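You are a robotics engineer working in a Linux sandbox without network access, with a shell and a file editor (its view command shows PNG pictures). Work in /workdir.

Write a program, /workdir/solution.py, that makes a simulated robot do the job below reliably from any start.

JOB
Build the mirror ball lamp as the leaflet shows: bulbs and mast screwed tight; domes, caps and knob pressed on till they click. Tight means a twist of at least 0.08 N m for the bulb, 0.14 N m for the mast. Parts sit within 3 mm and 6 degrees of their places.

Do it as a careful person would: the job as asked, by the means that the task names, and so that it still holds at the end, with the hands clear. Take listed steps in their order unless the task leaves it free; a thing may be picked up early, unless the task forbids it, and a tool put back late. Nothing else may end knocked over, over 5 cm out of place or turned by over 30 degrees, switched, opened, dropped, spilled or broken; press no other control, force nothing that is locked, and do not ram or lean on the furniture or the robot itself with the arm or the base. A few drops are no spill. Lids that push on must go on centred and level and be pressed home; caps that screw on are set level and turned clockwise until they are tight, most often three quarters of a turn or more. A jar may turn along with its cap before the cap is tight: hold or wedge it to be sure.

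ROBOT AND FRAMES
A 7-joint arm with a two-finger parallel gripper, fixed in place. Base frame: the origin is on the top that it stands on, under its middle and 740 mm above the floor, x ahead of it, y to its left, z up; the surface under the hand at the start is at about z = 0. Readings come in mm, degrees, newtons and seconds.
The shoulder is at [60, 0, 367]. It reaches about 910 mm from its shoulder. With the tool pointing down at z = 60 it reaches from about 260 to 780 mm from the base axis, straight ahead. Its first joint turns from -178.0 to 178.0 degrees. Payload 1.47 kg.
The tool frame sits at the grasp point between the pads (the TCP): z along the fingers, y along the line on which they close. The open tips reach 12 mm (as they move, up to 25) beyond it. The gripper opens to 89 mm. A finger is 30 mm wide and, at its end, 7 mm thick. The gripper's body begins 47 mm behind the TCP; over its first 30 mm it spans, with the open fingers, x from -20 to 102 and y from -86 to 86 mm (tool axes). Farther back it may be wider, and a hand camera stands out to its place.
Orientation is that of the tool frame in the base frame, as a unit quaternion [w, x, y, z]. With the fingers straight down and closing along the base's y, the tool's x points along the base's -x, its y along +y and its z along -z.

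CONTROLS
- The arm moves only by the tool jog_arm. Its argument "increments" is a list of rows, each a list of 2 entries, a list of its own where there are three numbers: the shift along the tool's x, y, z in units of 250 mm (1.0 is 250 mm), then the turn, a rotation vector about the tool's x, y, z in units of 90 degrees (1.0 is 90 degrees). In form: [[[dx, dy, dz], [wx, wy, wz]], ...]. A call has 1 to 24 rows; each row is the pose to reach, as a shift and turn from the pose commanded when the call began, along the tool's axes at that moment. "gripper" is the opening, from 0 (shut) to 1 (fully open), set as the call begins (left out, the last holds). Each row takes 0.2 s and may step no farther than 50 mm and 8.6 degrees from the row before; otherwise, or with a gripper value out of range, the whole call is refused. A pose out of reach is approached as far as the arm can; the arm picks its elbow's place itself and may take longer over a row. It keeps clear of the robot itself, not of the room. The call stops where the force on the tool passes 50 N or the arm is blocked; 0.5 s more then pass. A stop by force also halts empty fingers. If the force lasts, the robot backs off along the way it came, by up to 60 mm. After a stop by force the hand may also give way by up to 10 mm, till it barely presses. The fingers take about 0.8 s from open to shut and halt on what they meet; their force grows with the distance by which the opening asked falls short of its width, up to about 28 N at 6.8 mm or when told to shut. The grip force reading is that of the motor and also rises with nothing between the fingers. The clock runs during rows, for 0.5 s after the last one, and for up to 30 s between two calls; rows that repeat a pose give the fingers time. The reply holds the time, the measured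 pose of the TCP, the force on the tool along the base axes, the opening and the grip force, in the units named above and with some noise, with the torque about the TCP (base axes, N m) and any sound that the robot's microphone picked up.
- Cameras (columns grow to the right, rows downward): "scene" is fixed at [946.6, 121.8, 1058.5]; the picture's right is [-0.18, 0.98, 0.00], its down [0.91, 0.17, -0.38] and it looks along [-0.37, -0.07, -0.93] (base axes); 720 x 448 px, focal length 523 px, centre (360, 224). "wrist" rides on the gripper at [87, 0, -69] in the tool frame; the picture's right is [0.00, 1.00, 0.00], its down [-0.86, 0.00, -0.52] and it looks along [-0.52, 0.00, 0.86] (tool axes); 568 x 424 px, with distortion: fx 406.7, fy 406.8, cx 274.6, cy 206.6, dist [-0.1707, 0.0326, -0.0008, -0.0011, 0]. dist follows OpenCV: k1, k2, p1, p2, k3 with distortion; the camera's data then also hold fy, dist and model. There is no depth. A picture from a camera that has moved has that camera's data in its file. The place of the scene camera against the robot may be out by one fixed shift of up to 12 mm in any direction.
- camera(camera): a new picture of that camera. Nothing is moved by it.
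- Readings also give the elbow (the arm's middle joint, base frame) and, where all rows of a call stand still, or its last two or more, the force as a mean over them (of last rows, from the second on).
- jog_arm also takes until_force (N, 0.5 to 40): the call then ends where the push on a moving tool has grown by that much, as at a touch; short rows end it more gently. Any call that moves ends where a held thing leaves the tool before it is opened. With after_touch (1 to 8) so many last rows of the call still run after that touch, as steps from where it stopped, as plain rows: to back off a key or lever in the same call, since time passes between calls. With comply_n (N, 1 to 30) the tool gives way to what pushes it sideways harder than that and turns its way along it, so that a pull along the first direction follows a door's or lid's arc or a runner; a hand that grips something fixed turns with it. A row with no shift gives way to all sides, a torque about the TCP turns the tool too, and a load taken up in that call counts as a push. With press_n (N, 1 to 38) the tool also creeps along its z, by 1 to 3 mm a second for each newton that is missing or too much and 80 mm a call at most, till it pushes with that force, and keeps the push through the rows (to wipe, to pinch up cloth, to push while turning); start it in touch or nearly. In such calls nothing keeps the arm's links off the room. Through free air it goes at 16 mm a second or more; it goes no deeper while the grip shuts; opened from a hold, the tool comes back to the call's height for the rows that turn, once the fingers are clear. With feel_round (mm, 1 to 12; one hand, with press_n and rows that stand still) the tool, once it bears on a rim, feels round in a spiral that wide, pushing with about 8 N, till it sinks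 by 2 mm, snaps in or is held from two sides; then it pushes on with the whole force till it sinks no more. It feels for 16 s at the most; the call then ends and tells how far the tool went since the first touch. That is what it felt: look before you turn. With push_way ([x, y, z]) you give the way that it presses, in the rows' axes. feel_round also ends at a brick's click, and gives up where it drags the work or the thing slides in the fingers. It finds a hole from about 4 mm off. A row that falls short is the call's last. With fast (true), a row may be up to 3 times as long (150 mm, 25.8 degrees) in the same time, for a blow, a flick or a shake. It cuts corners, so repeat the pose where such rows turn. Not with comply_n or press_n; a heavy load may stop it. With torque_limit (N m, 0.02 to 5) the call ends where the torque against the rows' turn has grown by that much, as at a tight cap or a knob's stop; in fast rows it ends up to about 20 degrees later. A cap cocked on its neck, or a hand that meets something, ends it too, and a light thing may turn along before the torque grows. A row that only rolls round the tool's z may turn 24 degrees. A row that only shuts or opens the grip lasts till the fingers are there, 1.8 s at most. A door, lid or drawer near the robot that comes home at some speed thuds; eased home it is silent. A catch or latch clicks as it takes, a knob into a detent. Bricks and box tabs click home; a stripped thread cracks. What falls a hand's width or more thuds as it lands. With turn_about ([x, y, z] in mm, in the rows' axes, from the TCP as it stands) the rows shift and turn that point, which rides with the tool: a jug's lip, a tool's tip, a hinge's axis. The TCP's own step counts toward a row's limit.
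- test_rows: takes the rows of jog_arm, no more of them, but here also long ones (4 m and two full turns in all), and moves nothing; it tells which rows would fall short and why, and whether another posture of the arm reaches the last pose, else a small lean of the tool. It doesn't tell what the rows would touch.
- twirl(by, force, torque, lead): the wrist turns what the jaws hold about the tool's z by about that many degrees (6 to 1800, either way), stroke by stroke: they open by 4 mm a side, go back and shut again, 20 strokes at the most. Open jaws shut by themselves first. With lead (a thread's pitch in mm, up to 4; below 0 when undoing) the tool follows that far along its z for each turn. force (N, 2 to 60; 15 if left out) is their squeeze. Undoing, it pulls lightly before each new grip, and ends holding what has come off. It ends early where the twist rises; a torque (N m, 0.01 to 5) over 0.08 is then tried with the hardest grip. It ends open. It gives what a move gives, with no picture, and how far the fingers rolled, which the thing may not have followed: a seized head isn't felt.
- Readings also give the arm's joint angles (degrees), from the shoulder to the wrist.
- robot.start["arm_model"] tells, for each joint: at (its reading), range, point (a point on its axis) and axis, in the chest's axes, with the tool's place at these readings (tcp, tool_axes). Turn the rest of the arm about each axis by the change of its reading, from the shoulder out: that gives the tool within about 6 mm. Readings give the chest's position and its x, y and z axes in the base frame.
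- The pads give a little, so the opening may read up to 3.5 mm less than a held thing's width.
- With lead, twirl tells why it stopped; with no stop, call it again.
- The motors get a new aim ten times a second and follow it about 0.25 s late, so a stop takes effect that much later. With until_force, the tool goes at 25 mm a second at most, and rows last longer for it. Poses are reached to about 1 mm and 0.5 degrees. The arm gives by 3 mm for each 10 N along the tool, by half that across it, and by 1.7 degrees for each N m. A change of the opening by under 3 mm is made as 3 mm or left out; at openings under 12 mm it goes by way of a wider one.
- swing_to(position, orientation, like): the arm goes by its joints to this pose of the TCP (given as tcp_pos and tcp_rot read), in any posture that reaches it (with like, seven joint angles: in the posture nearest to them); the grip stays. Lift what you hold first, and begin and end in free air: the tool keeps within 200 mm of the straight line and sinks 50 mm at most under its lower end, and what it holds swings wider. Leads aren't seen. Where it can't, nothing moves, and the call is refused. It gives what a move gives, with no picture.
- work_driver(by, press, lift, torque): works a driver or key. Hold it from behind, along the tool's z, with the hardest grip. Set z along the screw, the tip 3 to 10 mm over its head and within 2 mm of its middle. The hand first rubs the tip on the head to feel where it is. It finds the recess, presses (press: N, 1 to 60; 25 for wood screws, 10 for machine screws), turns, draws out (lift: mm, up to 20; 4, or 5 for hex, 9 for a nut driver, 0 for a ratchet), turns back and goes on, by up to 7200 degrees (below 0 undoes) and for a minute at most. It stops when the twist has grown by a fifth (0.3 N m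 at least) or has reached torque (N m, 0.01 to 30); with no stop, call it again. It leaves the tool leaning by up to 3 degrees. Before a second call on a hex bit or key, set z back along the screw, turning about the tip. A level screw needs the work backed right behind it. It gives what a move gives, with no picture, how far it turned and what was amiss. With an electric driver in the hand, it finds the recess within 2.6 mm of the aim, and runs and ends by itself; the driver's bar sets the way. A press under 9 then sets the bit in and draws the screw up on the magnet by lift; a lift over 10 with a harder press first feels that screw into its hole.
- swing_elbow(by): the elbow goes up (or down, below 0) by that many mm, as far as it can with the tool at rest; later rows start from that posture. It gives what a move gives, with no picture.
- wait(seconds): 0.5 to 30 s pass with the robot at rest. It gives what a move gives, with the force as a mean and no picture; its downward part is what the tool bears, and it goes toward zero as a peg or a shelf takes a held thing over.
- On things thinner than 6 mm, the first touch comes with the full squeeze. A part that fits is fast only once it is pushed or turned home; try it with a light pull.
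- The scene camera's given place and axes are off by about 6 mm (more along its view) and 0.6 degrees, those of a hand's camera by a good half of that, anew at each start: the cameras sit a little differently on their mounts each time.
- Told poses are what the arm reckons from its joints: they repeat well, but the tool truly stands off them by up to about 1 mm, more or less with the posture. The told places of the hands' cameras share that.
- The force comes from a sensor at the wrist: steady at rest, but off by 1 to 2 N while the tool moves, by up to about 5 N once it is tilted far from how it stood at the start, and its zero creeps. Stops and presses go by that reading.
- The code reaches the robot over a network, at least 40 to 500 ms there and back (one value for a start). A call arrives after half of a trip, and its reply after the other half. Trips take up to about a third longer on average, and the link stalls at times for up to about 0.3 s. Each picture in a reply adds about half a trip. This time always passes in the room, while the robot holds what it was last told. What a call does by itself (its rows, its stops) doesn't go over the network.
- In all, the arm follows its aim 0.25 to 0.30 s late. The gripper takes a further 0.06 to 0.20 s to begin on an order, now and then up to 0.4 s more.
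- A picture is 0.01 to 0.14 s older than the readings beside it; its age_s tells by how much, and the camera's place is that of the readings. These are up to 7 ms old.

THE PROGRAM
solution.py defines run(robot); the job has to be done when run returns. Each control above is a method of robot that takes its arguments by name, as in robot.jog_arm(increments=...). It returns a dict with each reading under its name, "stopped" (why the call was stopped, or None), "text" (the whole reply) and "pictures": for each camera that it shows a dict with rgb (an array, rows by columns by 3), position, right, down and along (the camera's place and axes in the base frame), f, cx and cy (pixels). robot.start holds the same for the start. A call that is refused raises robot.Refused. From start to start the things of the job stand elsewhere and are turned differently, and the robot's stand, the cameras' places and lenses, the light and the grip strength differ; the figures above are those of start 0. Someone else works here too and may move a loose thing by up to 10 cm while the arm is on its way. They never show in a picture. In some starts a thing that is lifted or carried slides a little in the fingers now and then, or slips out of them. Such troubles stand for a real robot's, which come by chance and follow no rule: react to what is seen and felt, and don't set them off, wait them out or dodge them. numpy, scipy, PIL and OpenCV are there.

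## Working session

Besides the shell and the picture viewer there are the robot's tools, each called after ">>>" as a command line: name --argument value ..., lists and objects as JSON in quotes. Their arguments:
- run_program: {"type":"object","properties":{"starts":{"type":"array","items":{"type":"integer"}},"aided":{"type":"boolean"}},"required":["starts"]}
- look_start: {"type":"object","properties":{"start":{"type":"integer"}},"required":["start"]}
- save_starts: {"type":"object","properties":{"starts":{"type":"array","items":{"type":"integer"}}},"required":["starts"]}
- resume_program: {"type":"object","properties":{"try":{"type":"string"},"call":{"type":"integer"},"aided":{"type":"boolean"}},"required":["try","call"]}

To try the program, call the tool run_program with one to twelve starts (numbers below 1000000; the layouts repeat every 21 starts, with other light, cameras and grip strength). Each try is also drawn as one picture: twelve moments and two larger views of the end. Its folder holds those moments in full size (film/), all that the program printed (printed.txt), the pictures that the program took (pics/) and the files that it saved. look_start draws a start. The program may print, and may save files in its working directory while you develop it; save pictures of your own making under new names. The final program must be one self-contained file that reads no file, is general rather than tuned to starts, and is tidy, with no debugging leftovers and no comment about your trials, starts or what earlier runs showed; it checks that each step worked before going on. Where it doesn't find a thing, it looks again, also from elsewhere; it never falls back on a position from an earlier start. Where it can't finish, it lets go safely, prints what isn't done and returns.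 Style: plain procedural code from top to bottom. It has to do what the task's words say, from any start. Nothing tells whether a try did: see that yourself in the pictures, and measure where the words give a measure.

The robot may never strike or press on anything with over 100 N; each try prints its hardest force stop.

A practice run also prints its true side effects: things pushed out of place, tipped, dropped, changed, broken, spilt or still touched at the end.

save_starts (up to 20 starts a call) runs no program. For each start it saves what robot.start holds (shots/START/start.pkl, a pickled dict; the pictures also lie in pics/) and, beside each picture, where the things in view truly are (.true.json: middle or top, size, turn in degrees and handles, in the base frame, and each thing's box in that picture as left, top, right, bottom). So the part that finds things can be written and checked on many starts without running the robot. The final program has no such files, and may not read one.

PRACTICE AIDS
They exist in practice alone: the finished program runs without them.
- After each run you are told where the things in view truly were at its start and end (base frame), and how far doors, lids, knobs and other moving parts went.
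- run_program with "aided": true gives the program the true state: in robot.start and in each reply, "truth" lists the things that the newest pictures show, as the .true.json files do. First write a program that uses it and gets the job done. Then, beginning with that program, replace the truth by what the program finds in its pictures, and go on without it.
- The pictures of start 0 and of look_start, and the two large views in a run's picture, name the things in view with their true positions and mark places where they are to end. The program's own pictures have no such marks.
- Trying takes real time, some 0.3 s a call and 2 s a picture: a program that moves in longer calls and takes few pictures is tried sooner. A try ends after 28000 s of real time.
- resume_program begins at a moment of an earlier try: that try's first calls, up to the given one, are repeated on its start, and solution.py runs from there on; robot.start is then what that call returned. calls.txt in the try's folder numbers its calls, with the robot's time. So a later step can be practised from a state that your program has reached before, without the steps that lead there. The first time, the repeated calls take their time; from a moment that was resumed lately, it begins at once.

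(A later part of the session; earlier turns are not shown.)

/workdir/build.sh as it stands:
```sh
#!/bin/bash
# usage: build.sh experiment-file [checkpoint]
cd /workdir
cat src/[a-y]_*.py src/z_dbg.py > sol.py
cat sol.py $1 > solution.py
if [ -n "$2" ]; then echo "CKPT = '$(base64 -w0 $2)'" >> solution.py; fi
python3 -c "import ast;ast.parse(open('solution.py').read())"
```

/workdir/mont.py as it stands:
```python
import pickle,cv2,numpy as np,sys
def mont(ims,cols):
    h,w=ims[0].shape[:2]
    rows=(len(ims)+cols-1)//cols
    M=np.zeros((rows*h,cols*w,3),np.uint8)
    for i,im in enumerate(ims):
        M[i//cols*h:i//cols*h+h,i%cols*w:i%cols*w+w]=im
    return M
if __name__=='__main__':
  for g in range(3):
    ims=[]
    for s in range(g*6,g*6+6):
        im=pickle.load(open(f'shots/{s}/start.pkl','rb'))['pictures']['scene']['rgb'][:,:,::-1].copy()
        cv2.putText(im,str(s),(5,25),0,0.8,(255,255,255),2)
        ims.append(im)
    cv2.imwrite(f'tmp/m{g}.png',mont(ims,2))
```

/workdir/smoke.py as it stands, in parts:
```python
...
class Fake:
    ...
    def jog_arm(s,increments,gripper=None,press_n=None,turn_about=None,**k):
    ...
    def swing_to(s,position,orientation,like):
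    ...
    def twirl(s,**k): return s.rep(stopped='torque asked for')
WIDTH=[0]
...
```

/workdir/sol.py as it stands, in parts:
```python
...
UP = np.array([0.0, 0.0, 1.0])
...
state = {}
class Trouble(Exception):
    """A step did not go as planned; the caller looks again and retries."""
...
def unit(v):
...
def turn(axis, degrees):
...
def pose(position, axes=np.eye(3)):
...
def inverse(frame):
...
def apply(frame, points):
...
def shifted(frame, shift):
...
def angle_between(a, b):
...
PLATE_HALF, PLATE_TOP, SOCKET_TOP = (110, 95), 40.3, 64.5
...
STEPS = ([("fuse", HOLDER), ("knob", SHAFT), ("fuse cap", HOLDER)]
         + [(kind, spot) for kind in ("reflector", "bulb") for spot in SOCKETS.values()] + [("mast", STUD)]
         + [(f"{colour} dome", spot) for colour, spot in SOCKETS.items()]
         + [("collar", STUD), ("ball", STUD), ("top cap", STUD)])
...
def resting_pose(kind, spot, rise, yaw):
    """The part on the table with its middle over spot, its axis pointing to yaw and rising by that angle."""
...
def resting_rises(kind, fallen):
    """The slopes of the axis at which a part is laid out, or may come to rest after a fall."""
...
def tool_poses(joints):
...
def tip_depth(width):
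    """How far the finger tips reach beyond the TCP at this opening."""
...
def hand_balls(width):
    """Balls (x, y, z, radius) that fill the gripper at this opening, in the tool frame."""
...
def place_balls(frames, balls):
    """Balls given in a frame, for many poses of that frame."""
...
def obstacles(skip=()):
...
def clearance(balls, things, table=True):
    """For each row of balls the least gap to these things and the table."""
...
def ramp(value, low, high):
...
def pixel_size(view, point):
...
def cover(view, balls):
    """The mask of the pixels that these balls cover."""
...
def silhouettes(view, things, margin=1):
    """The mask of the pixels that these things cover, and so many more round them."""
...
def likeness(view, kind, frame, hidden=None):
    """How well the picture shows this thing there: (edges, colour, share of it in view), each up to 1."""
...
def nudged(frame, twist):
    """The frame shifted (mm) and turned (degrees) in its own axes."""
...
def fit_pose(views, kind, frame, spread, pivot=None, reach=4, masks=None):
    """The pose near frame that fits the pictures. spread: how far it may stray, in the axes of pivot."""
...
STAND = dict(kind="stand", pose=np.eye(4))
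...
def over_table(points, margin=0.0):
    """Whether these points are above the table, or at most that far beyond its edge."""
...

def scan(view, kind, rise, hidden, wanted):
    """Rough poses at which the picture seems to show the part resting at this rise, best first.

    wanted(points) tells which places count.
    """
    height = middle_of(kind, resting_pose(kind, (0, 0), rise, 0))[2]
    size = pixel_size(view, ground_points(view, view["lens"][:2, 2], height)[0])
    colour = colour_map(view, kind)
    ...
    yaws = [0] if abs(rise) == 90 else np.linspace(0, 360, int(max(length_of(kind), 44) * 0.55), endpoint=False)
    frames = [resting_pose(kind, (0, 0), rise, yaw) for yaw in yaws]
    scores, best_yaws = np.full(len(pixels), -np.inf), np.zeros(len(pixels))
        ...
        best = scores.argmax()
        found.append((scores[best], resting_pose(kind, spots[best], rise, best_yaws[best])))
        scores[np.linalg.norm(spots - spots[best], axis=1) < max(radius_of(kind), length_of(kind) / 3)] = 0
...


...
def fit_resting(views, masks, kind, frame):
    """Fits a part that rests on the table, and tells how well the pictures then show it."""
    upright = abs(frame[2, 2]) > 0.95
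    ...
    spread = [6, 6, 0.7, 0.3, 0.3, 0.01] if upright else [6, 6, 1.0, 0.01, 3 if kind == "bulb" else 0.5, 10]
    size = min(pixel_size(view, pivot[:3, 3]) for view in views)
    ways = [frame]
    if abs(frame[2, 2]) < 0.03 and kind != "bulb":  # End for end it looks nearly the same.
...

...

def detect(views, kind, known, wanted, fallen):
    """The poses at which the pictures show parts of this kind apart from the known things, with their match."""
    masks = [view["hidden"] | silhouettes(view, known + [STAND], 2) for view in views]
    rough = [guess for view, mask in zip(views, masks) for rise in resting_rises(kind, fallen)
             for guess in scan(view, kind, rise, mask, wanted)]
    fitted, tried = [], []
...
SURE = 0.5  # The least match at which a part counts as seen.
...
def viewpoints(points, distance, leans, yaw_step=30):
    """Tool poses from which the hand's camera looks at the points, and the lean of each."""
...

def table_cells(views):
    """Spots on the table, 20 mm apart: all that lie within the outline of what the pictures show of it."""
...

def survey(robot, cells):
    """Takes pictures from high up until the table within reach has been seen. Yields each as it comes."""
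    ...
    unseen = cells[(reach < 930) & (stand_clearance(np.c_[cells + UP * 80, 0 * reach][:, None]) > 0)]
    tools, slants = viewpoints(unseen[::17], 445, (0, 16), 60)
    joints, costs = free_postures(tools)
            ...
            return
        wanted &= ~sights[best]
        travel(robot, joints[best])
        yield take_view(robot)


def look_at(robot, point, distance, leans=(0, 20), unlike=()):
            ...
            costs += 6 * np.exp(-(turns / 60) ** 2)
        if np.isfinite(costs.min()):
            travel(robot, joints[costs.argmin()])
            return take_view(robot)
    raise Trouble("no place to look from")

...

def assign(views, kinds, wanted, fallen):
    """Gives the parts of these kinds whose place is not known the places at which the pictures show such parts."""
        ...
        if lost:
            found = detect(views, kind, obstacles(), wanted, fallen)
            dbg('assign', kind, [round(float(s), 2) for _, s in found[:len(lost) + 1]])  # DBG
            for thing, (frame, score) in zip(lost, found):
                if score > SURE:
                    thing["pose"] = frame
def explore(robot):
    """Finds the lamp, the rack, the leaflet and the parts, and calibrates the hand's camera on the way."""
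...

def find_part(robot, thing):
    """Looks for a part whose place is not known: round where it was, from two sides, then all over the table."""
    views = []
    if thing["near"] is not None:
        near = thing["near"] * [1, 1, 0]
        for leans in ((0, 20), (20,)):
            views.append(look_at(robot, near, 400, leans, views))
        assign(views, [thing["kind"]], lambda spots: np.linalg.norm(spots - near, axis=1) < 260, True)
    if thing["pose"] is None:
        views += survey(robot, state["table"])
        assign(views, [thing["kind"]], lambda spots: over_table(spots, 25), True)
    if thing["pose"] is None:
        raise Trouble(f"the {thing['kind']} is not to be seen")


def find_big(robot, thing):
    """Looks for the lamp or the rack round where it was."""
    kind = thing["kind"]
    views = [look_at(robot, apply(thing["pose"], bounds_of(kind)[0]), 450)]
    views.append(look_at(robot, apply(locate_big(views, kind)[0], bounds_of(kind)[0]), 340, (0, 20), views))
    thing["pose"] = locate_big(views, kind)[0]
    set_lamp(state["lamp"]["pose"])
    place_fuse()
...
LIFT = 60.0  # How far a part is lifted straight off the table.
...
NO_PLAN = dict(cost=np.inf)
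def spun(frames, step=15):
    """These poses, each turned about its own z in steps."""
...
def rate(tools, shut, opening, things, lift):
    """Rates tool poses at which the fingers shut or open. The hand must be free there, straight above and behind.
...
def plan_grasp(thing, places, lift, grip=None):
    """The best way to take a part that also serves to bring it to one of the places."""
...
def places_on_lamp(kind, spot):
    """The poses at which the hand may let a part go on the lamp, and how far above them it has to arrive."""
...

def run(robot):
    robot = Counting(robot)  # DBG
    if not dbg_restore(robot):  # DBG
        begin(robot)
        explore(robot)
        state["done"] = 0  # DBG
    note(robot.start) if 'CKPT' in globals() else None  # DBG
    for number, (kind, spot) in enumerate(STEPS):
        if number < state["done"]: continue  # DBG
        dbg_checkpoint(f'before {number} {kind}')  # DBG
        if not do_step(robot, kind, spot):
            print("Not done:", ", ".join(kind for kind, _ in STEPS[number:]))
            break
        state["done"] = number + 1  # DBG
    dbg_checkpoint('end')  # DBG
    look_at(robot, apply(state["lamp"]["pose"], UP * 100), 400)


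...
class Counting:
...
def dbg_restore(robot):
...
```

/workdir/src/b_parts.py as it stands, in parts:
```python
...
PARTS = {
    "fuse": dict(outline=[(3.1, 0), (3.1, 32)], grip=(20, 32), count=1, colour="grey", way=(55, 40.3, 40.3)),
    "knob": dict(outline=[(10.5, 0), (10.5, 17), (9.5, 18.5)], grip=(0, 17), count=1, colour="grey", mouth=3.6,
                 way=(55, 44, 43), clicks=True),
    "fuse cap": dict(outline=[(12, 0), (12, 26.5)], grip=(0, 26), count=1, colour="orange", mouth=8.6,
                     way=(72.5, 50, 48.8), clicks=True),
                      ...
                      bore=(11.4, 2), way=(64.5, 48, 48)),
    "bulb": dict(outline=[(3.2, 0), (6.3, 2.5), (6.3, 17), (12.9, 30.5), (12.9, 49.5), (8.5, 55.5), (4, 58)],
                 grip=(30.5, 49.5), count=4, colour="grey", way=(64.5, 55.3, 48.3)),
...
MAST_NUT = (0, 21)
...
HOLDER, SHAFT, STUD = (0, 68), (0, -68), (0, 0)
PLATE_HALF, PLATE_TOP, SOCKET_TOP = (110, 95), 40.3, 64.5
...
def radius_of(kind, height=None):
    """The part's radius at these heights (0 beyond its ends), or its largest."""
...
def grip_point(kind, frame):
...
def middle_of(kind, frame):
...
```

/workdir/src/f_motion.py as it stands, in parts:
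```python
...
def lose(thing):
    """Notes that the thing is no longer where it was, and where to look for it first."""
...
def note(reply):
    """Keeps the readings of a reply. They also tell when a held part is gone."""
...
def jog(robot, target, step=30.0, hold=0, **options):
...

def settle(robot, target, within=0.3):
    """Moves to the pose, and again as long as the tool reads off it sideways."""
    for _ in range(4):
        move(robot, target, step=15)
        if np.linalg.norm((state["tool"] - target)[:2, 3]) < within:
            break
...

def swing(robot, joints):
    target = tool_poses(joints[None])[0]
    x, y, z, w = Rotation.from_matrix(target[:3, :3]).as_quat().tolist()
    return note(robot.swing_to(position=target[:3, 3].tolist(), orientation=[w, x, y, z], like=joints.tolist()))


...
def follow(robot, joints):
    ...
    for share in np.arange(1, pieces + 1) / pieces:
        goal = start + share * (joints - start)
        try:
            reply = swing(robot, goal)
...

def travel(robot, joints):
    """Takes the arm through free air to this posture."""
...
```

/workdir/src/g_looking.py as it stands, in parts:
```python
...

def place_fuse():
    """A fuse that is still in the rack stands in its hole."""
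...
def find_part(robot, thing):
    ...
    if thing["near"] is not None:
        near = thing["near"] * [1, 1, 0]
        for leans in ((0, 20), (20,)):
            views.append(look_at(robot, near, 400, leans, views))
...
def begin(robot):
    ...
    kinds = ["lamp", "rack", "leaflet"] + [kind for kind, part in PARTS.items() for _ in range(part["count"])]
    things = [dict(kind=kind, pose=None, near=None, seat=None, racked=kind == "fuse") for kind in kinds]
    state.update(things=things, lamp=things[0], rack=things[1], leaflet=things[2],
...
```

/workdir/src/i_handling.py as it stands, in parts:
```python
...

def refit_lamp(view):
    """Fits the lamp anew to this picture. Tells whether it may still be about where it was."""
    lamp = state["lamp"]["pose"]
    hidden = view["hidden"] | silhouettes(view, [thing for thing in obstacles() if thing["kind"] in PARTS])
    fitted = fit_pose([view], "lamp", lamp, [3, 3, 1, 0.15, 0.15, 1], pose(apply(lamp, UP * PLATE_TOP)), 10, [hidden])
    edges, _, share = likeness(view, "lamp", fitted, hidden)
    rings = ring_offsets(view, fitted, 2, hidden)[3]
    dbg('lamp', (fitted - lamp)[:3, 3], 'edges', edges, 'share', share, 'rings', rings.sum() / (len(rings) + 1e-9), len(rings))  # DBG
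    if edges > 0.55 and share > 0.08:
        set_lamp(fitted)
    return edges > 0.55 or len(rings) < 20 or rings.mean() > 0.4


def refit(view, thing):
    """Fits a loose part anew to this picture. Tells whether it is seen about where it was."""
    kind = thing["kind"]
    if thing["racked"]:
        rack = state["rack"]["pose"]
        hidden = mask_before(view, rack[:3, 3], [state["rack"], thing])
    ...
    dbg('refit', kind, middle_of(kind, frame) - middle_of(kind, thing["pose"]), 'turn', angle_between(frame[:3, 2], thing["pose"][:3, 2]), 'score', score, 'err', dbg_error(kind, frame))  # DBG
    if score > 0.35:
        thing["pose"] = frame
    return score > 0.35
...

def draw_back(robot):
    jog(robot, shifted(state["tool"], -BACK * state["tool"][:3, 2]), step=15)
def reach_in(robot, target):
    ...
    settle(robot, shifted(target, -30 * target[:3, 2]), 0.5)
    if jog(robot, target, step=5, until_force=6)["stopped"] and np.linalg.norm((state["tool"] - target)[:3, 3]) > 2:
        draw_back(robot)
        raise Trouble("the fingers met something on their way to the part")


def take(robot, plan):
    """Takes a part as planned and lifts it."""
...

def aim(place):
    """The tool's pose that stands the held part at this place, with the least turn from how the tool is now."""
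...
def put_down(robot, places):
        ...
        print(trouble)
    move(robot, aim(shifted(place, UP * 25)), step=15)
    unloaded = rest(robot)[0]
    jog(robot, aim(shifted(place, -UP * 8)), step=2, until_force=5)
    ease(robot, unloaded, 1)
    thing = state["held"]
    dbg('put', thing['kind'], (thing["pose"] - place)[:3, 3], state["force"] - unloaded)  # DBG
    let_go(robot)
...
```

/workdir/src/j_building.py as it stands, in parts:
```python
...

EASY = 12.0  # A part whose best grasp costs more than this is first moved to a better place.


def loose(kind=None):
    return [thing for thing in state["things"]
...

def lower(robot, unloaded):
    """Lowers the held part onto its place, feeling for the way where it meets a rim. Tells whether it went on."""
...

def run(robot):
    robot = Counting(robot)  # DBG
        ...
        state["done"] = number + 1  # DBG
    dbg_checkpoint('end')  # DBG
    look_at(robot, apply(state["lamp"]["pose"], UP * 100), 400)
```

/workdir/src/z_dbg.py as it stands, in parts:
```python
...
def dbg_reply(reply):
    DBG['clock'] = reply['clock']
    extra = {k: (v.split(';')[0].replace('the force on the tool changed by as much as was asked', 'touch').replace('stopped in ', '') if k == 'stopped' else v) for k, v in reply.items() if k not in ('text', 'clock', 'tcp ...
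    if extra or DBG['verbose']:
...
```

```bash
cd /workdir && python3 - <<'EOF'
import re
def sub(path, old, new, count=1):
    s=open(path).read()
    assert s.count(old)>=1, (path, old)
    open(path,'w').write(s.replace(old,new,count))

# ---- motion
f='src/f_motion.py'
sub(f,'''def settle(robot, target, within=0.3):
    """Moves to the pose, and again as long as the tool reads off it sideways."""
    for _ in range(4):
        move(robot, target, step=15)
''','''def settle(robot, target, within=0.3):
    """Moves warily to the pose, and again as long as the tool reads off it sideways."""
    for _ in range(4):
        move(robot, target, step=5, until_force=8)
''')
sub(f,'''def swing(robot, joints):
    target = tool_poses(joints[None])[0]
    x, y, z, w = Rotation.from_matrix(target[:3, :3]).as_quat().tolist()
    return note(robot.swing_to(position=target[:3, 3].tolist(), orientation=[w, x, y, z], like=joints.tolist()))
''','''def swing(robot, joints, halvings=3):
    """Goes by the joints to this posture. A way that the robot refuses is halved, and at last gone straight."""
    target = tool_poses(joints[None])[0]
    x, y, z, w = Rotation.from_matrix(target[:3, :3]).as_quat().tolist()
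    try:
        reply = note(robot.swing_to(position=target[:3, 3].tolist(), orientation=[w, x, y, z], like=joints.tolist()))
    except robot.Refused:
        dbg('swing refused', halvings, state["joints"], joints, __import__('sys').exc_info()[1])  # DBG
        if halvings:
            swing(robot, (state["joints"] + joints) / 2, halvings - 1)
            return swing(robot, joints, halvings - 1)
        reply = jog(robot, target)
    if reply["stopped"]:
        raise Trouble(f"the arm was stopped on its way: {reply['stopped']}")
''')
s=open(f).read()
a=s.index('        goal = start + share * (joints - start)\n'); b=s.index('def travel')
s=s[:a]+'        swing(robot, start + share * (joints - start))\n\n\n'+s[b:]
open(f,'w').write(s)

# ---- handling
f='src/i_handling.py'
s=open(f).read()
a=s.index('def refit_lamp'); b=s.index('def refit(view')
s=s[:a]+'''def refit_lamp(view):
    """Fits the lamp anew to this picture. Tells whether it is seen about where it was; None if too little shows."""
    fitted = state["lamp"]["pose"]
    hidden = view["hidden"] | silhouettes(view, [thing for thing in obstacles() if thing["kind"] in PARTS])
    for _ in range(3):
        fitted = fit_pose([view], "lamp", fitted, [3, 3, 1, 0.15, 0.15, 1], pose(apply(fitted, UP * PLATE_TOP)), 10, [hidden])
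        edges, _, share = likeness(view, "lamp", fitted, hidden)
        if edges > 0.8:
            break
    dbg('lamp', (fitted - state["lamp"]["pose"])[:3, 3], 'edges', edges, 'share', share)  # DBG
    if share < 0.04:
        return None
    if edges > 0.6:
        set_lamp(fitted)
    return edges > 0.6


'''+s[b:]
a=s.index('    if score > 0.35:\n'); b=s.index('def draw_back')
s=s[:a]+'''    if score < 0.6 - 0.1 * thing["doubts"]:
        thing["doubts"] = min(thing["doubts"] + 1, 3)
        return False
    thing["pose"] = frame
    return True


def refit_held(view):
    """Measures how the held part sits between the fingers. Gives how far its foot is from where it was thought."""
    kind, before = state["held"]["kind"], view["tool"] @ state["in_hand"]
    pivot = pose(grip_point(kind, before), view["tool"][:3, :3])
    wide = radius_of(kind) > state["width"] / 2 + 4
    hidden = cover(view, place_balls(view["tool"][None], hand_balls(state["width"]))[0]) & wide
    down = -UP @ view["tool"][:3, :3] * [1, 0, 1]
    frame = fit_pose([view], kind, before, [2, 0.5, 2, 0.5, 0.7, 0.5], pivot, 8, [hidden])
    fits = [(likeness(view, kind, frame, hidden)[0] + 0.12, frame)]
    for slide, swung in ((0, 0), (5, 0), (10, 0), (2, -10), (2, 10), (2, -25), (2, 25)):
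        guess = nudged(pivot, np.r_[slide * down, 0, swung, 0])
        frame = fit_pose([view], kind, guess @ inverse(pivot) @ before, [3, 0.5, 3, 0.7, 4, 0.7], guess, 12, [hidden])
        fits.append((likeness(view, kind, frame, hidden)[0] - abs(swung) / 400, frame))
    edges, frame = max(fits, key=lambda fit: fit[0])
    sight, moved = unit(pivot[:3, 3] - view["pose"][:3, 3]), grip_point(kind, frame) - pivot[:3, 3]
    frame = shifted(frame, -sight * (moved @ sight) * ramp(np.linalg.norm(np.cross(moved, sight)), 4, 1.5))
    dbg('held', kind, 'foot', (frame - before)[:3, 3], 'turn', angle_between(frame[:3, 2], before[:3, 2]), np.array([f[0] for f in fits]), 'err', dbg_error(kind, frame))  # DBG
    if edges < 0.4:
        raise Trouble(f"the {kind} does not sit between the fingers as it should")
    state["in_hand"] = inverse(view["tool"]) @ frame
    return np.linalg.norm((frame - before)[:3, 3])


def seated_match(view, kind, seat):
    """How well the picture shows such a part at this seat on the lamp."""
    frame = state["lamp"]["pose"] @ seat
    hidden = mask_before(view, middle_of(kind, frame), [state["lamp"], seated(kind, seat[:2, 3])])
    fitted = fit_pose([view], kind, frame, [0.7, 0.7, 0.7, 1, 1, 0.01], None, 4, [hidden])
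    edges, colour, share = likeness(view, kind, fitted, hidden)
    dbg('seated', kind, (fitted - frame)[:3, 3], np.array([edges, colour, share]), 'err', dbg_error(kind, frame))  # DBG
    return edges * ramp(colour, 0, 0.3) * ramp(share, 0.15, 0.35) * (np.linalg.norm((fitted - frame)[:3, 3]) < 3)


def seen_seated(robot, kind, seat):
    """Whether such a part is at this seat on the lamp, seen from here or else from two other sides."""
    DBG['tag'] = 'after ' + kind  # DBG
    views = [take_view(robot)]
    while True:
        if refit_lamp(views[-1]) is False:
            find_big(robot, state["lamp"])
        if seated_match(views[-1], kind, seat) > (0.35 if kind == "fuse" else 0.45):
            return True
        if len(views) == 3:
            return False
        views.append(look_at(robot, middle_of(kind, state["lamp"]["pose"] @ seat), 220, (20, 35), views))


def check_seated(robot, thing):
    if not seen_seated(robot, thing["kind"], thing["seat"]):
        lose(thing)
        raise Trouble(f"the {thing['kind']} is not seen in its place")


'''+s[b:]
a=s.index('def take(robot, plan)'); b=s.index('def aim(place)')
s=s[:a]+'''def approach(robot, thing, behind):
    """Takes the hand to this posture behind a part, and makes sure that the part is still there."""
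    travel(robot, behind)
    before, tool = thing["pose"], state["tool"]
    DBG['tag'] = 'pre ' + thing['kind']  # DBG
    if thing["seat"] is not None:
        check_seated(robot, thing)
    elif not refit(take_view(robot), thing):
        find_big(robot, state["rack"]) if thing["racked"] else lose(thing)
        raise Trouble(f"the {thing['kind']} is not where it was")
    if np.linalg.norm(grip_point(thing["kind"], thing["pose"]) - grip_point(thing["kind"], before)) > 7:
        raise Trouble(f"the {thing['kind']} lies otherwise than it seemed")
    if np.abs(state["tool"] - tool).max() > 1:
        travel(robot, behind)


def grasp(robot, plan):
    """Shuts the fingers on a part as planned. Gives the force and torque that were read just before."""
    thing, kind = plan["thing"], plan["thing"]["kind"]
    set_opening(robot, plan["opening"])
    approach(robot, thing, plan["behind"])
    target = thing["pose"] @ plan["grasp"]
    try:
        reach_in(robot, target)
        unloaded = rest(robot)
        set_opening(robot, 0)
        dbg('grip', kind, state["width"], 'expected', plan["width"], 'F', state["force"])  # DBG
        if abs(state["width"] - plan["width"]) > 3.6:
            set_opening(robot, plan["opening"])
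            raise Trouble(f"the fingers did not close on the {kind}")
    except Trouble:
        draw_back(robot)
        state["shunned"].append(plan["behind"])
        if thing["seat"] is None and not thing["racked"]:
            lose(thing)
        raise
    state.update(held=thing, in_hand=inverse(state["tool"]) @ target @ inverse(plan["grip"]))
    state["in_hand"][1, 3] = inverse(plan["grip"])[1, 3]
    return unloaded


def take(robot, plan):
    """Takes a loose part as planned and lifts it."""
    grasp(robot, plan)
    plan["thing"]["racked"] = False
    move(robot, shifted(state["tool"], UP * LIFT), step=15)


'''+s[b:]
s=s.replace('''    if jog(robot, target, step=5, until_force=6)["stopped"] and np.linalg.norm((state["tool"] - target)[:3, 3]) > 2:
        draw_back(robot)
        raise''','''    if jog(robot, target, step=5, until_force=6)["stopped"] and np.linalg.norm((state["tool"] - target)[:3, 3]) > 2:
        raise''')
s=s.replace('''    move(robot, aim(shifted(place, UP * 25)), step=15)
    unloaded = rest(robot)[0]
    jog(robot, aim(shifted(place, -UP * 8)), step=2, until_force=5)
    ease(robot, unloaded, 1)
''','''    unloaded = rest(robot)[0]
    if not jog(robot, aim(shifted(place, UP * 25)), step=5, until_force=6)["stopped"]:
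        jog(robot, aim(shifted(place, -UP * 8)), step=2, until_force=5)
    ease(robot, unloaded, 1)
''')
open(f,'w').write(s)

# ---- looking
f='src/g_looking.py'
sub(f,'near=None, seat=None, racked=kind == "fuse")','near=None, seat=None, doubts=0, racked=kind == "fuse")')
sub(f,'''def place_fuse():''','''def seated(kind, spot):
    """The part of this kind that is on the lamp at this spot, if any."""
    return next((thing for thing in state["things"] if thing["kind"] == kind and thing["seat"] is not None
                 and np.allclose(thing["seat"][:2, 3], spot)), None)


def place_fuse():''')

# ---- building
f='src/j_building.py'
s=open(f).read()
a=s.index('def lower(robot'); b=s.index('def run(robot)')
s=s[:a]+'''def holds_fast(robot, unloaded):
    """Tries the held part with a light pull. Tells whether the lamp holds it."""
    ease(robot, unloaded, 1)
    height = foot_height()
    for _ in range(10):
        if foot_height() > height + 3 or (state["force"] - unloaded)[2] < -3:
            break
        jog(robot, shifted(state["tool"], UP * 0.8), hold=1)
    fast = (state["force"] - unloaded)[2] < -3
    dbg('pull', foot_height() - height, state["force"] - unloaded, 'fast', fast)  # DBG
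    ease(robot, unloaded)
    return fast


def lower(robot, unloaded):
    """Lowers the held part onto its place, feeling for the way where it meets a rim. Tells whether it went on."""
    meets, low, end = PARTS[state["held"]["kind"]]["way"]
    bottom, felt = low - 6 * (low < end + 10), False
    for _ in range(8):
        height = foot_height()
        stopped = jog(robot, shifted(state["tool"], UP * (bottom - height)), step=2 if meets < low + 30 else 4,
                      until_force=6)["stopped"]
        ease(robot, unloaded, 2 * bool(stopped))
        dbg('down', foot(), state["force"] - unloaded)  # DBG
        if not stopped or foot_height() < low + 2:
            break
        if foot_height() > height - 1:
            if felt:
                break
            if foot_height() < low + 7 and holds_fast(robot, unloaded):
                return True
            felt = press(robot, 8, feel_round=4)
            ease(robot, unloaded, 2)
            dbg('felt', foot(), state["force"] - unloaded)  # DBG
    return foot_height() < low + min(meets - low, 12) / 2


def click(robot, unloaded):
    """Presses the held part on, harder and harder, till a light pull shows that it is fast."""
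    for force in (15, 24, 33):
        press(robot, force)
        dbg('press', force, foot(), state["force"] - unloaded)  # DBG
        if holds_fast(robot, unloaded):
            return True
    return False


def leave_on_lamp(robot, spot, height):
    """Lets the held part go, and notes it as sitting at this height."""
    thing = state["held"]
    let_go(robot)
    thing["seat"] = pose([*spot, height])
    set_lamp(state["lamp"]["pose"])


def hover(robot, spot):
    """Brings the held part close over its place, with the lamp and the part's seat in the fingers freshly measured."""
    kind, looked = state["held"]["kind"], False
    for _ in range(5):
        carry(robot, *places_on_lamp(kind, spot))
        DBG['tag'] = 'hover ' + kind  # DBG
        view = take_view(robot)
        seen = refit_lamp(view)
        if seen is False or seen is None and not looked:
            find_big(robot, state["lamp"])
            looked = True
        elif refit_held(view) < 6:
            return settle(robot, aim(state["lamp"]["pose"] @ pose([*spot, PARTS[kind]["way"][0] + 7])))
    raise Trouble(f"the {kind} can't be brought over its place")


def set_on(robot, spot):
    """Carries the held part to the lamp, sets it on its place and lets it go."""
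    kind = state["held"]["kind"]
    meets, low, end = PARTS[kind]["way"]
    for _ in range(3):
        hover(robot, spot)
        unloaded = rest(robot)[0]
        if lower(robot, unloaded) and (not PARTS[kind].get("clicks") or click(robot, unloaded)):
            break
        lifted = shifted(state["tool"], UP * (meets + 30 - foot_height()))
        if jog(robot, lifted, step=2 if meets < low + 30 else 4, until_force=6)["stopped"] and holds_fast(robot, unloaded):
            break
    else:
        raise Trouble(f"the {kind} does not go on")
    leave_on_lamp(robot, spot, low if kind in SCREWED else end)


def press_again(robot, thing):
    """Takes a part that sits on its place and presses it till it is fast."""
    plan = plan_grasp(thing, spun(thing["pose"]), LIFT)
    if plan is NO_PLAN:
        raise Trouble(f"there is no way to press the {thing['kind']} on")
    fast = click(robot, grasp(robot, plan)[0])
    leave_on_lamp(robot, thing["seat"][:2, 3], thing["seat"][2, 3])
    if not fast:
        raise Trouble(f"the {thing['kind']} does not click")


def twirl_from_above(robot, thing, height, **options):
    """Takes a loosely set part from above, with the finger tips at this height of it, and screws it in."""
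    width = 2 * radius_of(thing["kind"], height + 3)
    grasps = spun(pose([0, 0, height + tip_depth(width)], turn([0, 1, 0], 180)))
    joints, costs = rate(thing["pose"] @ grasps, width, width + 14, obstacles([thing]), 40)
    if not np.isfinite(costs.min()):
        raise Trouble(f"there is no way to turn the {thing['kind']}")
    best = (costs + np.abs(joints[:, 2] - state["joints"]).max(axis=1) / 400).argmin()
    set_opening(robot, width + 14)
    approach(robot, thing, joints[best, 2])
    try:
        reach_in(robot, thing["pose"] @ grasps[best])
        top = state["tool"][2, 3]  # DBG
        reply = note(robot.twirl(**options))
        dbg('twirled', top - state["tool"][2, 3])  # DBG
    finally:
        draw_back(robot)
    thing["seat"][2, 3] = PARTS[thing["kind"]]["way"][2]
    set_lamp(state["lamp"]["pose"])
    return reply


def screw_bulb(robot, bulb):
    reply = twirl_from_above(robot, bulb, 28.5, by=1800, force=15, torque=0.2, lead=3)
    if "torque asked for" not in str(reply["stopped"]):
        raise Trouble("the bulb did not become tight")


def tighten_nut(robot, mast):
    """One stroke on the mast's nut, in small steps that feel the twist. Tells whether it became tight."""
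    plan = plan_grasp(mast, spun(mast["pose"]), LIFT, MAST_NUT)
    dbg('nut', plan_text(plan))  # DBG
    if plan is NO_PLAN:
        raise Trouble("there is no way to take the mast's nut")
    force, torque = grasp(robot, plan)
    twist, axis = 0.0, mast["pose"][:3, 3]
    for _ in range(14):
        ahead = pose(axis, turn(UP, -8)) @ pose(-axis) @ state["tool"]
        if twist > MAST_TWIST or clearance(place_balls(ahead[None], hand_balls(plan["width"] + 11)), obstacles())[0] < 2:
            break
        row = [[0, 0, 0], (-UP @ state["tool"][:3, :3] * 3 / 90).tolist()]
        note(robot.jog_arm(increments=[row] * 3, turn_about=apply(inverse(state["tool"]), axis).tolist()))
        twist = (state["torque"] - torque + np.cross((state["tool"][:3, 3] - axis) / 1000, state["force"] - force))[2]
        dbg('twist', twist, state["force"] - force)  # DBG
    leave_on_lamp(robot, STUD, mast["seat"][2, 3])
    return twist > MAST_TWIST


def screw_mast(robot, mast):
    """Runs the mast down by its rod, then tightens it by its nut."""
    twirl_from_above(robot, mast, 135, by=1440, force=15, lead=1)
    if not any(tighten_nut(robot, mast) for _ in range(3)):
        raise Trouble("the mast did not become tight")


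def recover(robot, thing, spot):
    """Looks for a part that was lost: first on its place, if it was lost near there."""
    kind = thing["kind"]
    if np.linalg.norm((thing["near"] - apply(state["lamp"]["pose"], [*spot, 0]))[:2]) < 40 and not seated(kind, spot):
        for height in PARTS[kind]["way"][2:0:-1][:1 + (kind in SCREWED)]:
            if seen_seated(robot, kind, pose([*spot, height])):
                thing["seat"] = pose([*spot, height])
                return set_lamp(state["lamp"]["pose"])
    find_part(robot, thing)


def do_step(robot, kind, spot):
    """One step of the leaflet. After a trouble it frees the hand, looks again and goes on from where things are."""
    state["shunned"] = []
    for _ in range(10):
        try:
            if state["held"]:
                put_aside(robot)
            for thing in loose(kind):
                if thing["pose"] is None and thing["near"] is not None:
                    recover(robot, thing, spot)
            if not seated(kind, spot):
                fetch(robot, kind, spot)
                set_on(robot, spot)
            elif PARTS[kind].get("clicks"):
                press_again(robot, seated(kind, spot))
            if kind in SCREWED:
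                (screw_bulb if kind == "bulb" else screw_mast)(robot, seated(kind, spot))
            check_seated(robot, seated(kind, spot))
            return True
        except (Trouble, robot.Refused) as trouble:
            print(f"{kind}: {trouble}")
            dbg('TROUBLE', trouble)  # DBG
            dbg_checkpoint('trouble')  # DBG
    return False


def stand_clear(robot):
    """Sets down what is still in the hand, straight below if there is no other way, and takes the hand away."""
    try:
        if state["held"]:
            put_aside(robot)
    except (Trouble, robot.Refused) as trouble:
        print(trouble)
    try:
        if state["held"]:
            jog(robot, shifted(state["tool"], -UP * state["tool"][2, 3]), step=5, until_force=5)
            let_go(robot)
        look_at(robot, apply(state["lamp"]["pose"], UP * 100), 400)
    except (Trouble, robot.Refused) as trouble:
        print(trouble)


'''+s[b:]
s=s.replace('''    look_at(robot, apply(state["lamp"]["pose"], UP * 100), 400)


''' if False else '''    dbg_checkpoint('end')  # DBG
    look_at(robot, apply(state["lamp"]["pose"], UP * 100), 400)''','''    dbg_checkpoint('end')  # DBG
    stand_clear(robot)''')
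s=s.replace('''EASY = 12.0  # A part whose best grasp costs more than this is first moved to a better place.
''','''EASY = 12.0  # A part whose best grasp costs more than this is first moved to a better place.
SCREWED = ("bulb", "mast")
MAST_TWIST = 0.26  # N m, well over what counts as tight.
''')
open(f,'w').write(s)
sub('src/g_looking.py','''        near = thing["near"] * [1, 1, 0]
''','''        near, thing["near"] = thing["near"] * [1, 1, 0], None
''')
sub('src/z_dbg.py',"'mean force')","'mean force', 'stops so far')")
sub('src/b_parts.py','[(3.2, 0), (6.3, 2.5), (6.3, 17), (12.9, 30.5), (12.9, 49.5), (8.5, 55.5), (4, 58)]','[(3.2, 0), (6.3, 2.7), (6.5, 16.8), (12.8, 30.2), (12.8, 50), (9.2, 55.2), (4, 57.8)]')
EOF
./build.sh empty.py && cat fake.py smoke.py | head -120
```

```text
"""A kinematic stand-in for the robot, to catch plain errors before a real try."""
import pickle,numpy as np,importlib,sys,json
from scipy.spatial.transform import Rotation
class Fake:
    class Refused(Exception): pass
    def __init__(s,S,n):
        s.S=S; s.start=pickle.load(open(f'shots/{n}/start.pkl','rb')); s.start['truth']=json.load(open(f'shots/{n}/pics/000_scene.true.json'))['things']
        s.q=np.array(s.start['joint angles']); s.w=88.9; s.clock=0; s.swings=0
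    def rep(s):
        T=s.S.tool_poses(s.q[None])[0]; x,y,z,w=Rotation.from_matrix(T[:3,:3]).as_quat()
        return {'stopped':None,'clock':s.clock,'tcp_pos':T[:3,3].tolist(),'tcp_rot':[w,x,y,z],'joint angles':s.q.tolist(),'width':s.w,'ft_force':[0,0,0],'ft_torque':[0,0,0],'grasp_force':0,'text':''}
    def jog_arm(s,increments,gripper=None,**k):
        S=s.S; T=S.tool_poses(s.q[None])[0]
        for d,w in increments:
            s.q=S.solve_joints((T@S.pose(np.array(d)*250,S.turn_matrix(np.array(w)*90)))[None],s.q[None],settle=0)[0][0]
        if gripper is not None: s.w=gripper*89
        return s.rep()
    def swing_to(s,position,orientation,like):
        s.q=np.array(like); s.swings+=1; return s.rep()
    def camera(s,camera): return {'pictures':s.start['pictures'],'truth':s.start['truth']}
if __name__=='__main__':
    import solution,time,os
    for n in map(int,sys.argv[1:]):
        importlib.reload(solution); solution.dbg_save=lambda *a:None
        r=Fake(solution,n); t=time.time(); solution.run(r); print(n,'swings',r.swings,'t',round(time.time()-t,1))
"""Kinematics-only dry run of the building logic (no physics, pictures ignored)."""
from t_plan import *
from scipy.spatial.transform import Rotation
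class Fake:
    class Refused(Exception): pass
    def __init__(s): s.q=np.array([0,-5,0,110,0,75,0.]); s.w=89.; s.clock=0; s.T=S.tool_poses(s.q[None])[0]; s.tq=0
    def rep(s,**k):
        x,y,z,w=Rotation.from_matrix(s.T[:3,:3]).as_quat()
        return {'clock':s.clock,'tcp_pos':s.T[:3,3].tolist(),'tcp_rot':[w,x,y,z],'joint angles':s.q.tolist(),'width':s.w,'ft_force':[0,0,0],'ft_torque':[0,0,s.tq],'stopped':None,**k}
    def goto(s,T):
        q,ok=S.solve_joints(T[None],s.q[None],rounds=12,settle=0); s.q=q[0]; s.T=T
        if not ok[0]: print('   unreachable in jog',s.q.round())
    def jog_arm(s,increments,gripper=None,press_n=None,turn_about=None,**k):
        assert 1<=len(increments)<=24
        json.dumps([increments,gripper,k,turn_about]); T0=s.T
        if gripper is not None: s.w=max(gripper*89,WIDTH[0] if gripper==0 else 0); s.tq=0
        if turn_about: s.tq+=.1; return s.rep()
        d,r=increments[-1]; s.goto(T0@S.pose(np.array(d)*250,S.turn_matrix(np.array(r)*90))); s.clock+=.2*len(increments)+.6
        return s.rep(**(dict(heard='snap') if press_n else {}))
    def swing_to(s,position,orientation,like):
        s.clock+=np.abs(s.q-like).max()/40+.6; s.q=np.array(like); s.T=S.tool_poses(s.q[None])[0]; return s.rep()
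    def wait(s,seconds): return s.rep()
    def twirl(s,**k): return s.rep(stopped='torque asked for')
WIDTH=[0]
reach=S.reach_in; take=S.take; nut=S.tighten_nut
def take2(robot,plan): WIDTH[0]=plan['width']; take(robot,plan)
def nut2(robot,m): WIDTH[0]=30; return nut(robot,m)
S.take=take2; S.tighten_nut=nut2
S.take_view=lambda r:None; S.refit=lambda v,t:True; S.refit_lamp=lambda v:True; S.refit_held=lambda v:None; S.check_seated=lambda r,t:None
d=S.dbg; S.dbg=lambda *a: d(*a) if a[0] in('TROUBLE','rearrange') or (a[0]=='carry' and a[1]>9) else None
travel=S.travel
def travel2(r,b):
    try: travel(r,b)
    except S.Trouble:
        pickle.dump((S.state['joints'],b,S.dbg_state()),open(f'tmp/route{n}.pkl','wb')); raise
S.travel=travel2
def fp(r,t): pickle.dump(S.dbg_state(),open(f'tmp/stuck{n}.pkl','wb')); raise SystemExit('stuck')
S.lose=lambda t: fp(0,t)
for n in map(int,sys.argv[1:]):
    known=setup(n); t0=time.time()
    for t in known: t.update(near=None,racked=t['kind']=='fuse')
    r=Fake(); S.note(r.rep()); print('layout',n,flush=True)
    for kind,spot in S.STEPS:
        if not S.do_step(r,kind,spot): print('FAILED',kind); break
    print('  t',round(time.time()-t0),'clock',round(r.clock),flush=True)
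```

```bash
cd /workdir && cat > ed.py <<'EOF'
def sub(path, old, new, count=1):
    path='/workdir/src/'+path+'.py' if '/' not in path else path
    s=open(path).read()
    assert s.count(old)>=1, (path, old)
    open(path,'w').write(s.replace(old,new,count))
def between(path, a, b, new):
    path='/workdir/src/'+path+'.py' if '/' not in path else path
    s=open(path).read(); i=s.index(a); j=s.index(b,i+1) if b else len(s)
    open(path,'w').write(s[:i]+new+s[j:])
EOF
python3 - <<'EOF'
from ed import *
sub('i_handling','    return edges > 0.6\n','    return bool(edges > 0.6)\n')
sub('e_finding','''def scan(view, kind, rise, hidden, wanted):
    """Rough poses at which the picture seems to show the part resting at this rise, best first.

    wanted(points) tells which places count.
    """
    height = middle_of(kind, resting_pose(kind, (0, 0), rise, 0))[2]
''','''def over_plate(points):
    """Whether these points are above the plate of the lamp's base."""
    return (np.abs(apply(inverse(state["lamp"]["pose"]), points)[..., :2]) < PLATE_HALF).all(axis=-1)


def scan(view, kind, rise, floor, hidden, wanted):
    """Rough poses at which the picture seems to show the part resting at this rise and height, best first.

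    wanted(points) tells which places count.
    """
    height = floor + middle_of(kind, resting_pose(kind, (0, 0), rise, 0))[2]
''')
sub('e_finding','frames = [resting_pose(kind, (0, 0), rise, yaw) for yaw in yaws]','frames = [shifted(resting_pose(kind, (0, 0), rise, yaw), UP * floor) for yaw in yaws]')
sub('e_finding','found.append((scores[best], resting_pose(kind, spots[best], rise, best_yaws[best])))','found.append((scores[best], shifted(resting_pose(kind, spots[best], rise, best_yaws[best]), UP * floor)))')
sub('e_finding','''    """Fits a part that rests on the table, and tells how well the pictures then show it."""''','''    """Fits a part that rests on the table, or less evenly on the lamp, and tells how well the pictures then show it."""''')
sub('e_finding','''    size = min(pixel_size(view, pivot[:3, 3]) for view in views)
''','''    if over_plate(pivot[:3, 3]):
        spread = np.maximum(spread, [0, 0, 3, 6 * upright, 6, 0])
    size = min(pixel_size(view, pivot[:3, 3]) for view in views)
''')
sub('e_finding','''def detect(views, kind, known, wanted, fallen):''','''def detect(views, kind, known, wanted, fallen, floor):''')
sub('e_finding','''    masks = [view["hidden"] | silhouettes(view, known + [STAND], 2) for view in views]
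    rough = [guess for view, mask in zip(views, masks) for rise in resting_rises(kind, fallen)
             for guess in scan(view, kind, rise, mask, wanted)]''','''    hiding = [thing for thing in known + [STAND] if not floor or thing is not state["lamp"]]
    masks = [view["hidden"] | silhouettes(view, hiding, 2) for view in views]
    rough = [guess for view, mask in zip(views, masks) for rise in resting_rises(kind, fallen)
             for guess in scan(view, kind, rise, floor, mask, wanted)]''')
g='g_looking'
sub(g,'def survey(robot, cells):','def survey(robot, cells, distance=445):')
sub(g,'viewpoints(unseen[::17], 445,','viewpoints(unseen[::17], distance,')
sub(g,'''        wanted &= ~sights[best]
        travel(robot, joints[best])
        yield take_view(robot)
''','''        if arrive(robot, joints[best]):
            wanted &= ~sights[best]
            yield take_view(robot)
        sights[best] = False
''')
sub(g,'''        if np.isfinite(costs.min()):
            travel(robot, joints[costs.argmin()])
            return take_view(robot)
''','''        if np.isfinite(costs.min()) and arrive(robot, joints[costs.argmin()]):
            return take_view(robot)
''')
sub(g,'''def table_cells(views):''','''def arrive(robot, joints):
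    """Tries to take the arm to a posture for which there are others, and tells whether it got there."""
    held = state["held"]
    try:
        travel(robot, joints)
    except Trouble as trouble:
        if held and not state["held"]:
            raise
        print(trouble)
        return False
    return True


def table_cells(views):''')
sub(g,'def assign(views, kinds, wanted, fallen):','def assign(views, kinds, wanted, fallen, floor=0.0):')
sub(g,'detect(views, kind, obstacles(), wanted, fallen)','detect(views, kind, obstacles(), wanted, fallen, floor)')
sub(g,'''            for thing, (frame, score) in zip(lost, found):
                if score > SURE:''','''            for thing, (frame, score) in zip(sorted(lost, key=lambda thing: thing["near"] is None), found):
                if score > SURE - 0.04 * thing["doubts"]:''')
between(g,'def find_part','def find_big','''def find_part(robot, thing):
    """Looks for a part whose place is not known: round where it was, then on the lamp, then all over the table."""
    views, kinds = [], [thing["kind"]]
    if thing["near"] is not None:
        near = thing["near"] * [1, 1, 0]
        for leans in ((0, 20), (20,)):
            views.append(look_at(robot, near, 400, leans, views))
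        assign(views, kinds, lambda spots: np.linalg.norm(spots - near, axis=1) < 260, True)
    if thing["pose"] is None:
        close = find_big(robot, state["lamp"])
        close.append(look_at(robot, apply(state["lamp"]["pose"], UP * PLATE_TOP), 300, (20,), close))
        assign(close, kinds, over_plate, True, PLATE_TOP)
        views += close
    if thing["pose"] is None:
        views += survey(robot, state["table"], 445 - 30 * thing["doubts"])
        assign(views, kinds, lambda spots: over_table(spots, 25), True)
    if thing["pose"] is None:
        thing.update(near=None, doubts=min(thing["doubts"] + 1, 3))
        raise Trouble(f"the {thing['kind']} is not to be seen")


''')
sub(g,'''    """Looks for the lamp or the rack round where it was."""''','''    """Looks for the lamp or the rack round where it was. Gives the pictures."""''')
sub(g,'''    set_lamp(state["lamp"]["pose"])
    place_fuse()


def begin''','''    set_lamp(state["lamp"]["pose"])
    place_fuse()
    return views


def begin''')
between('j_building','def run(robot)',None,'''def run(robot):
    robot = Counting(robot)  # DBG
    begin(robot) if not dbg_restore(robot) else note(robot.start)  # DBG:    begin(robot)
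    done = state.get("done", 0)  # DBG:    done = 0
    try:
        explore(robot) if 'CKPT' not in globals() else None  # DBG:        explore(robot)
        while done < len(STEPS) and do_step(robot, *STEPS[done]):
            done += 1
            state["done"] = done  # DBG
    except (Trouble, robot.Refused) as trouble:
        print(trouble)
    dbg_checkpoint('end')  # DBG
    stand_clear(robot)
    print("Not done: " + ", ".join(kind for kind, _ in STEPS[done:]) if STEPS[done:] else "The lamp is built.")


''')
sub('j_building','''    state["shunned"] = []
    for _ in range(10):''','''    state["shunned"] = []
    dbg_checkpoint(f'before {state.get("done", 0)} {kind}')  # DBG
    for _ in range(10):''')
sub('j_building','''        look_at(robot, apply(state["lamp"]["pose"], UP * 100), 400)
    except''','''        if state["lamp"]["pose"] is not None:
            look_at(robot, apply(state["lamp"]["pose"], UP * 100), 400)
    except''')
s=open('smoke.py').read()
s=s.replace('''reach=S.reach_in; take=S.take; nut=S.tighten_nut
def take2(robot,plan): WIDTH[0]=plan['width']; take(robot,plan)
def nut2(robot,m): WIDTH[0]=30; return nut(robot,m)
S.take=take2; S.tighten_nut=nut2
''','''grasp=S.grasp
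def grasp2(robot,plan): WIDTH[0]=plan['width']; return grasp(robot,plan)
S.grasp=grasp2; hf=S.holds_fast; S.holds_fast=lambda r,u: hf(r,u) or True
''').replace("S.refit_held=lambda v:None","S.refit_held=lambda v:0").replace("near=None,racked","near=None,doubts=0,racked")
open('smoke.py','w').write(s)
EOF
./build.sh empty.py && timeout 500 python3 smoke.py 0
```

```text
layout 0
  t 84 clock 570
```

```bash
cd /workdir && python3 - <<'EOF'
from vw import *
for run in ('022_start38','022_start21','022_start34','021_start21'):
    E=entries(run)
    for e in E:
        if e['tag']=='pre fuse':
            v=view_of(e); st=S.state; th=[t for t in st['things'] if t['kind']=='fuse'][0]
            S.refit(v,th); rack=st['rack']['pose']
            for x in (0,-61,-119):
                fr=rack@S.pose([x,0,5]); hid=v['hidden']
                f=S.fit_pose([v],'fuse',fr,[.7,.7,.7,2,2,.01],None,4,[hid]); print(run,x,np.round(S.likeness(v,'fuse',f,hid),2),(f-fr)[:3,3].round(1))
EOF
```

```text
0|0 rack [0.24,-0.18,0.37] [0.9,0.75,0.66]
022_start38 0 [0.5  0.28 1.  ] [-0.1 -0.  -0.1]
022_start38 -61 [0.01 0.   1.  ] [-0. -0.  0.]
022_start38 -119 [0.02 0.   1.  ] [ 0. -0. -0.]
0|0 rack [-0.12,-0.47,0.01] [0.85,0.73,0.54]
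022_start21 0 [0.54 0.55 1.  ] [-0.3 -0.4 -0.1]
022_start21 -61 [0.05 0.   1.  ] [-0.  0. -0.]
022_start21 -119 [0. 0. 1.] [ 0.  0. -0.]
0|0 rack [0.33,-0.39,-0.37] [0.84,0.71,0.55]
022_start34 0 [0.57 0.52 1.  ] [-0.3 -0.2 -0. ]
022_start34 -61 [0.05 0.   1.  ] [-0.  0. -0.]
022_start34 -119 [0. 0. 1.] [ 0. -0.  0.]Traceback (most recent call last):
  File "<stdin>", line 3, in <module>
  File "/workdir/vw.py", line 6, in entries
    p=glob.glob(f'/workdir/runs/{run}*/views.pkl')[0]; out=[]
      ~~~~~~~~~~~~~~~~~~~~~~~~~~~~~~~~~~~~~~~~~~~~^^^
IndexError: list index out of range
```

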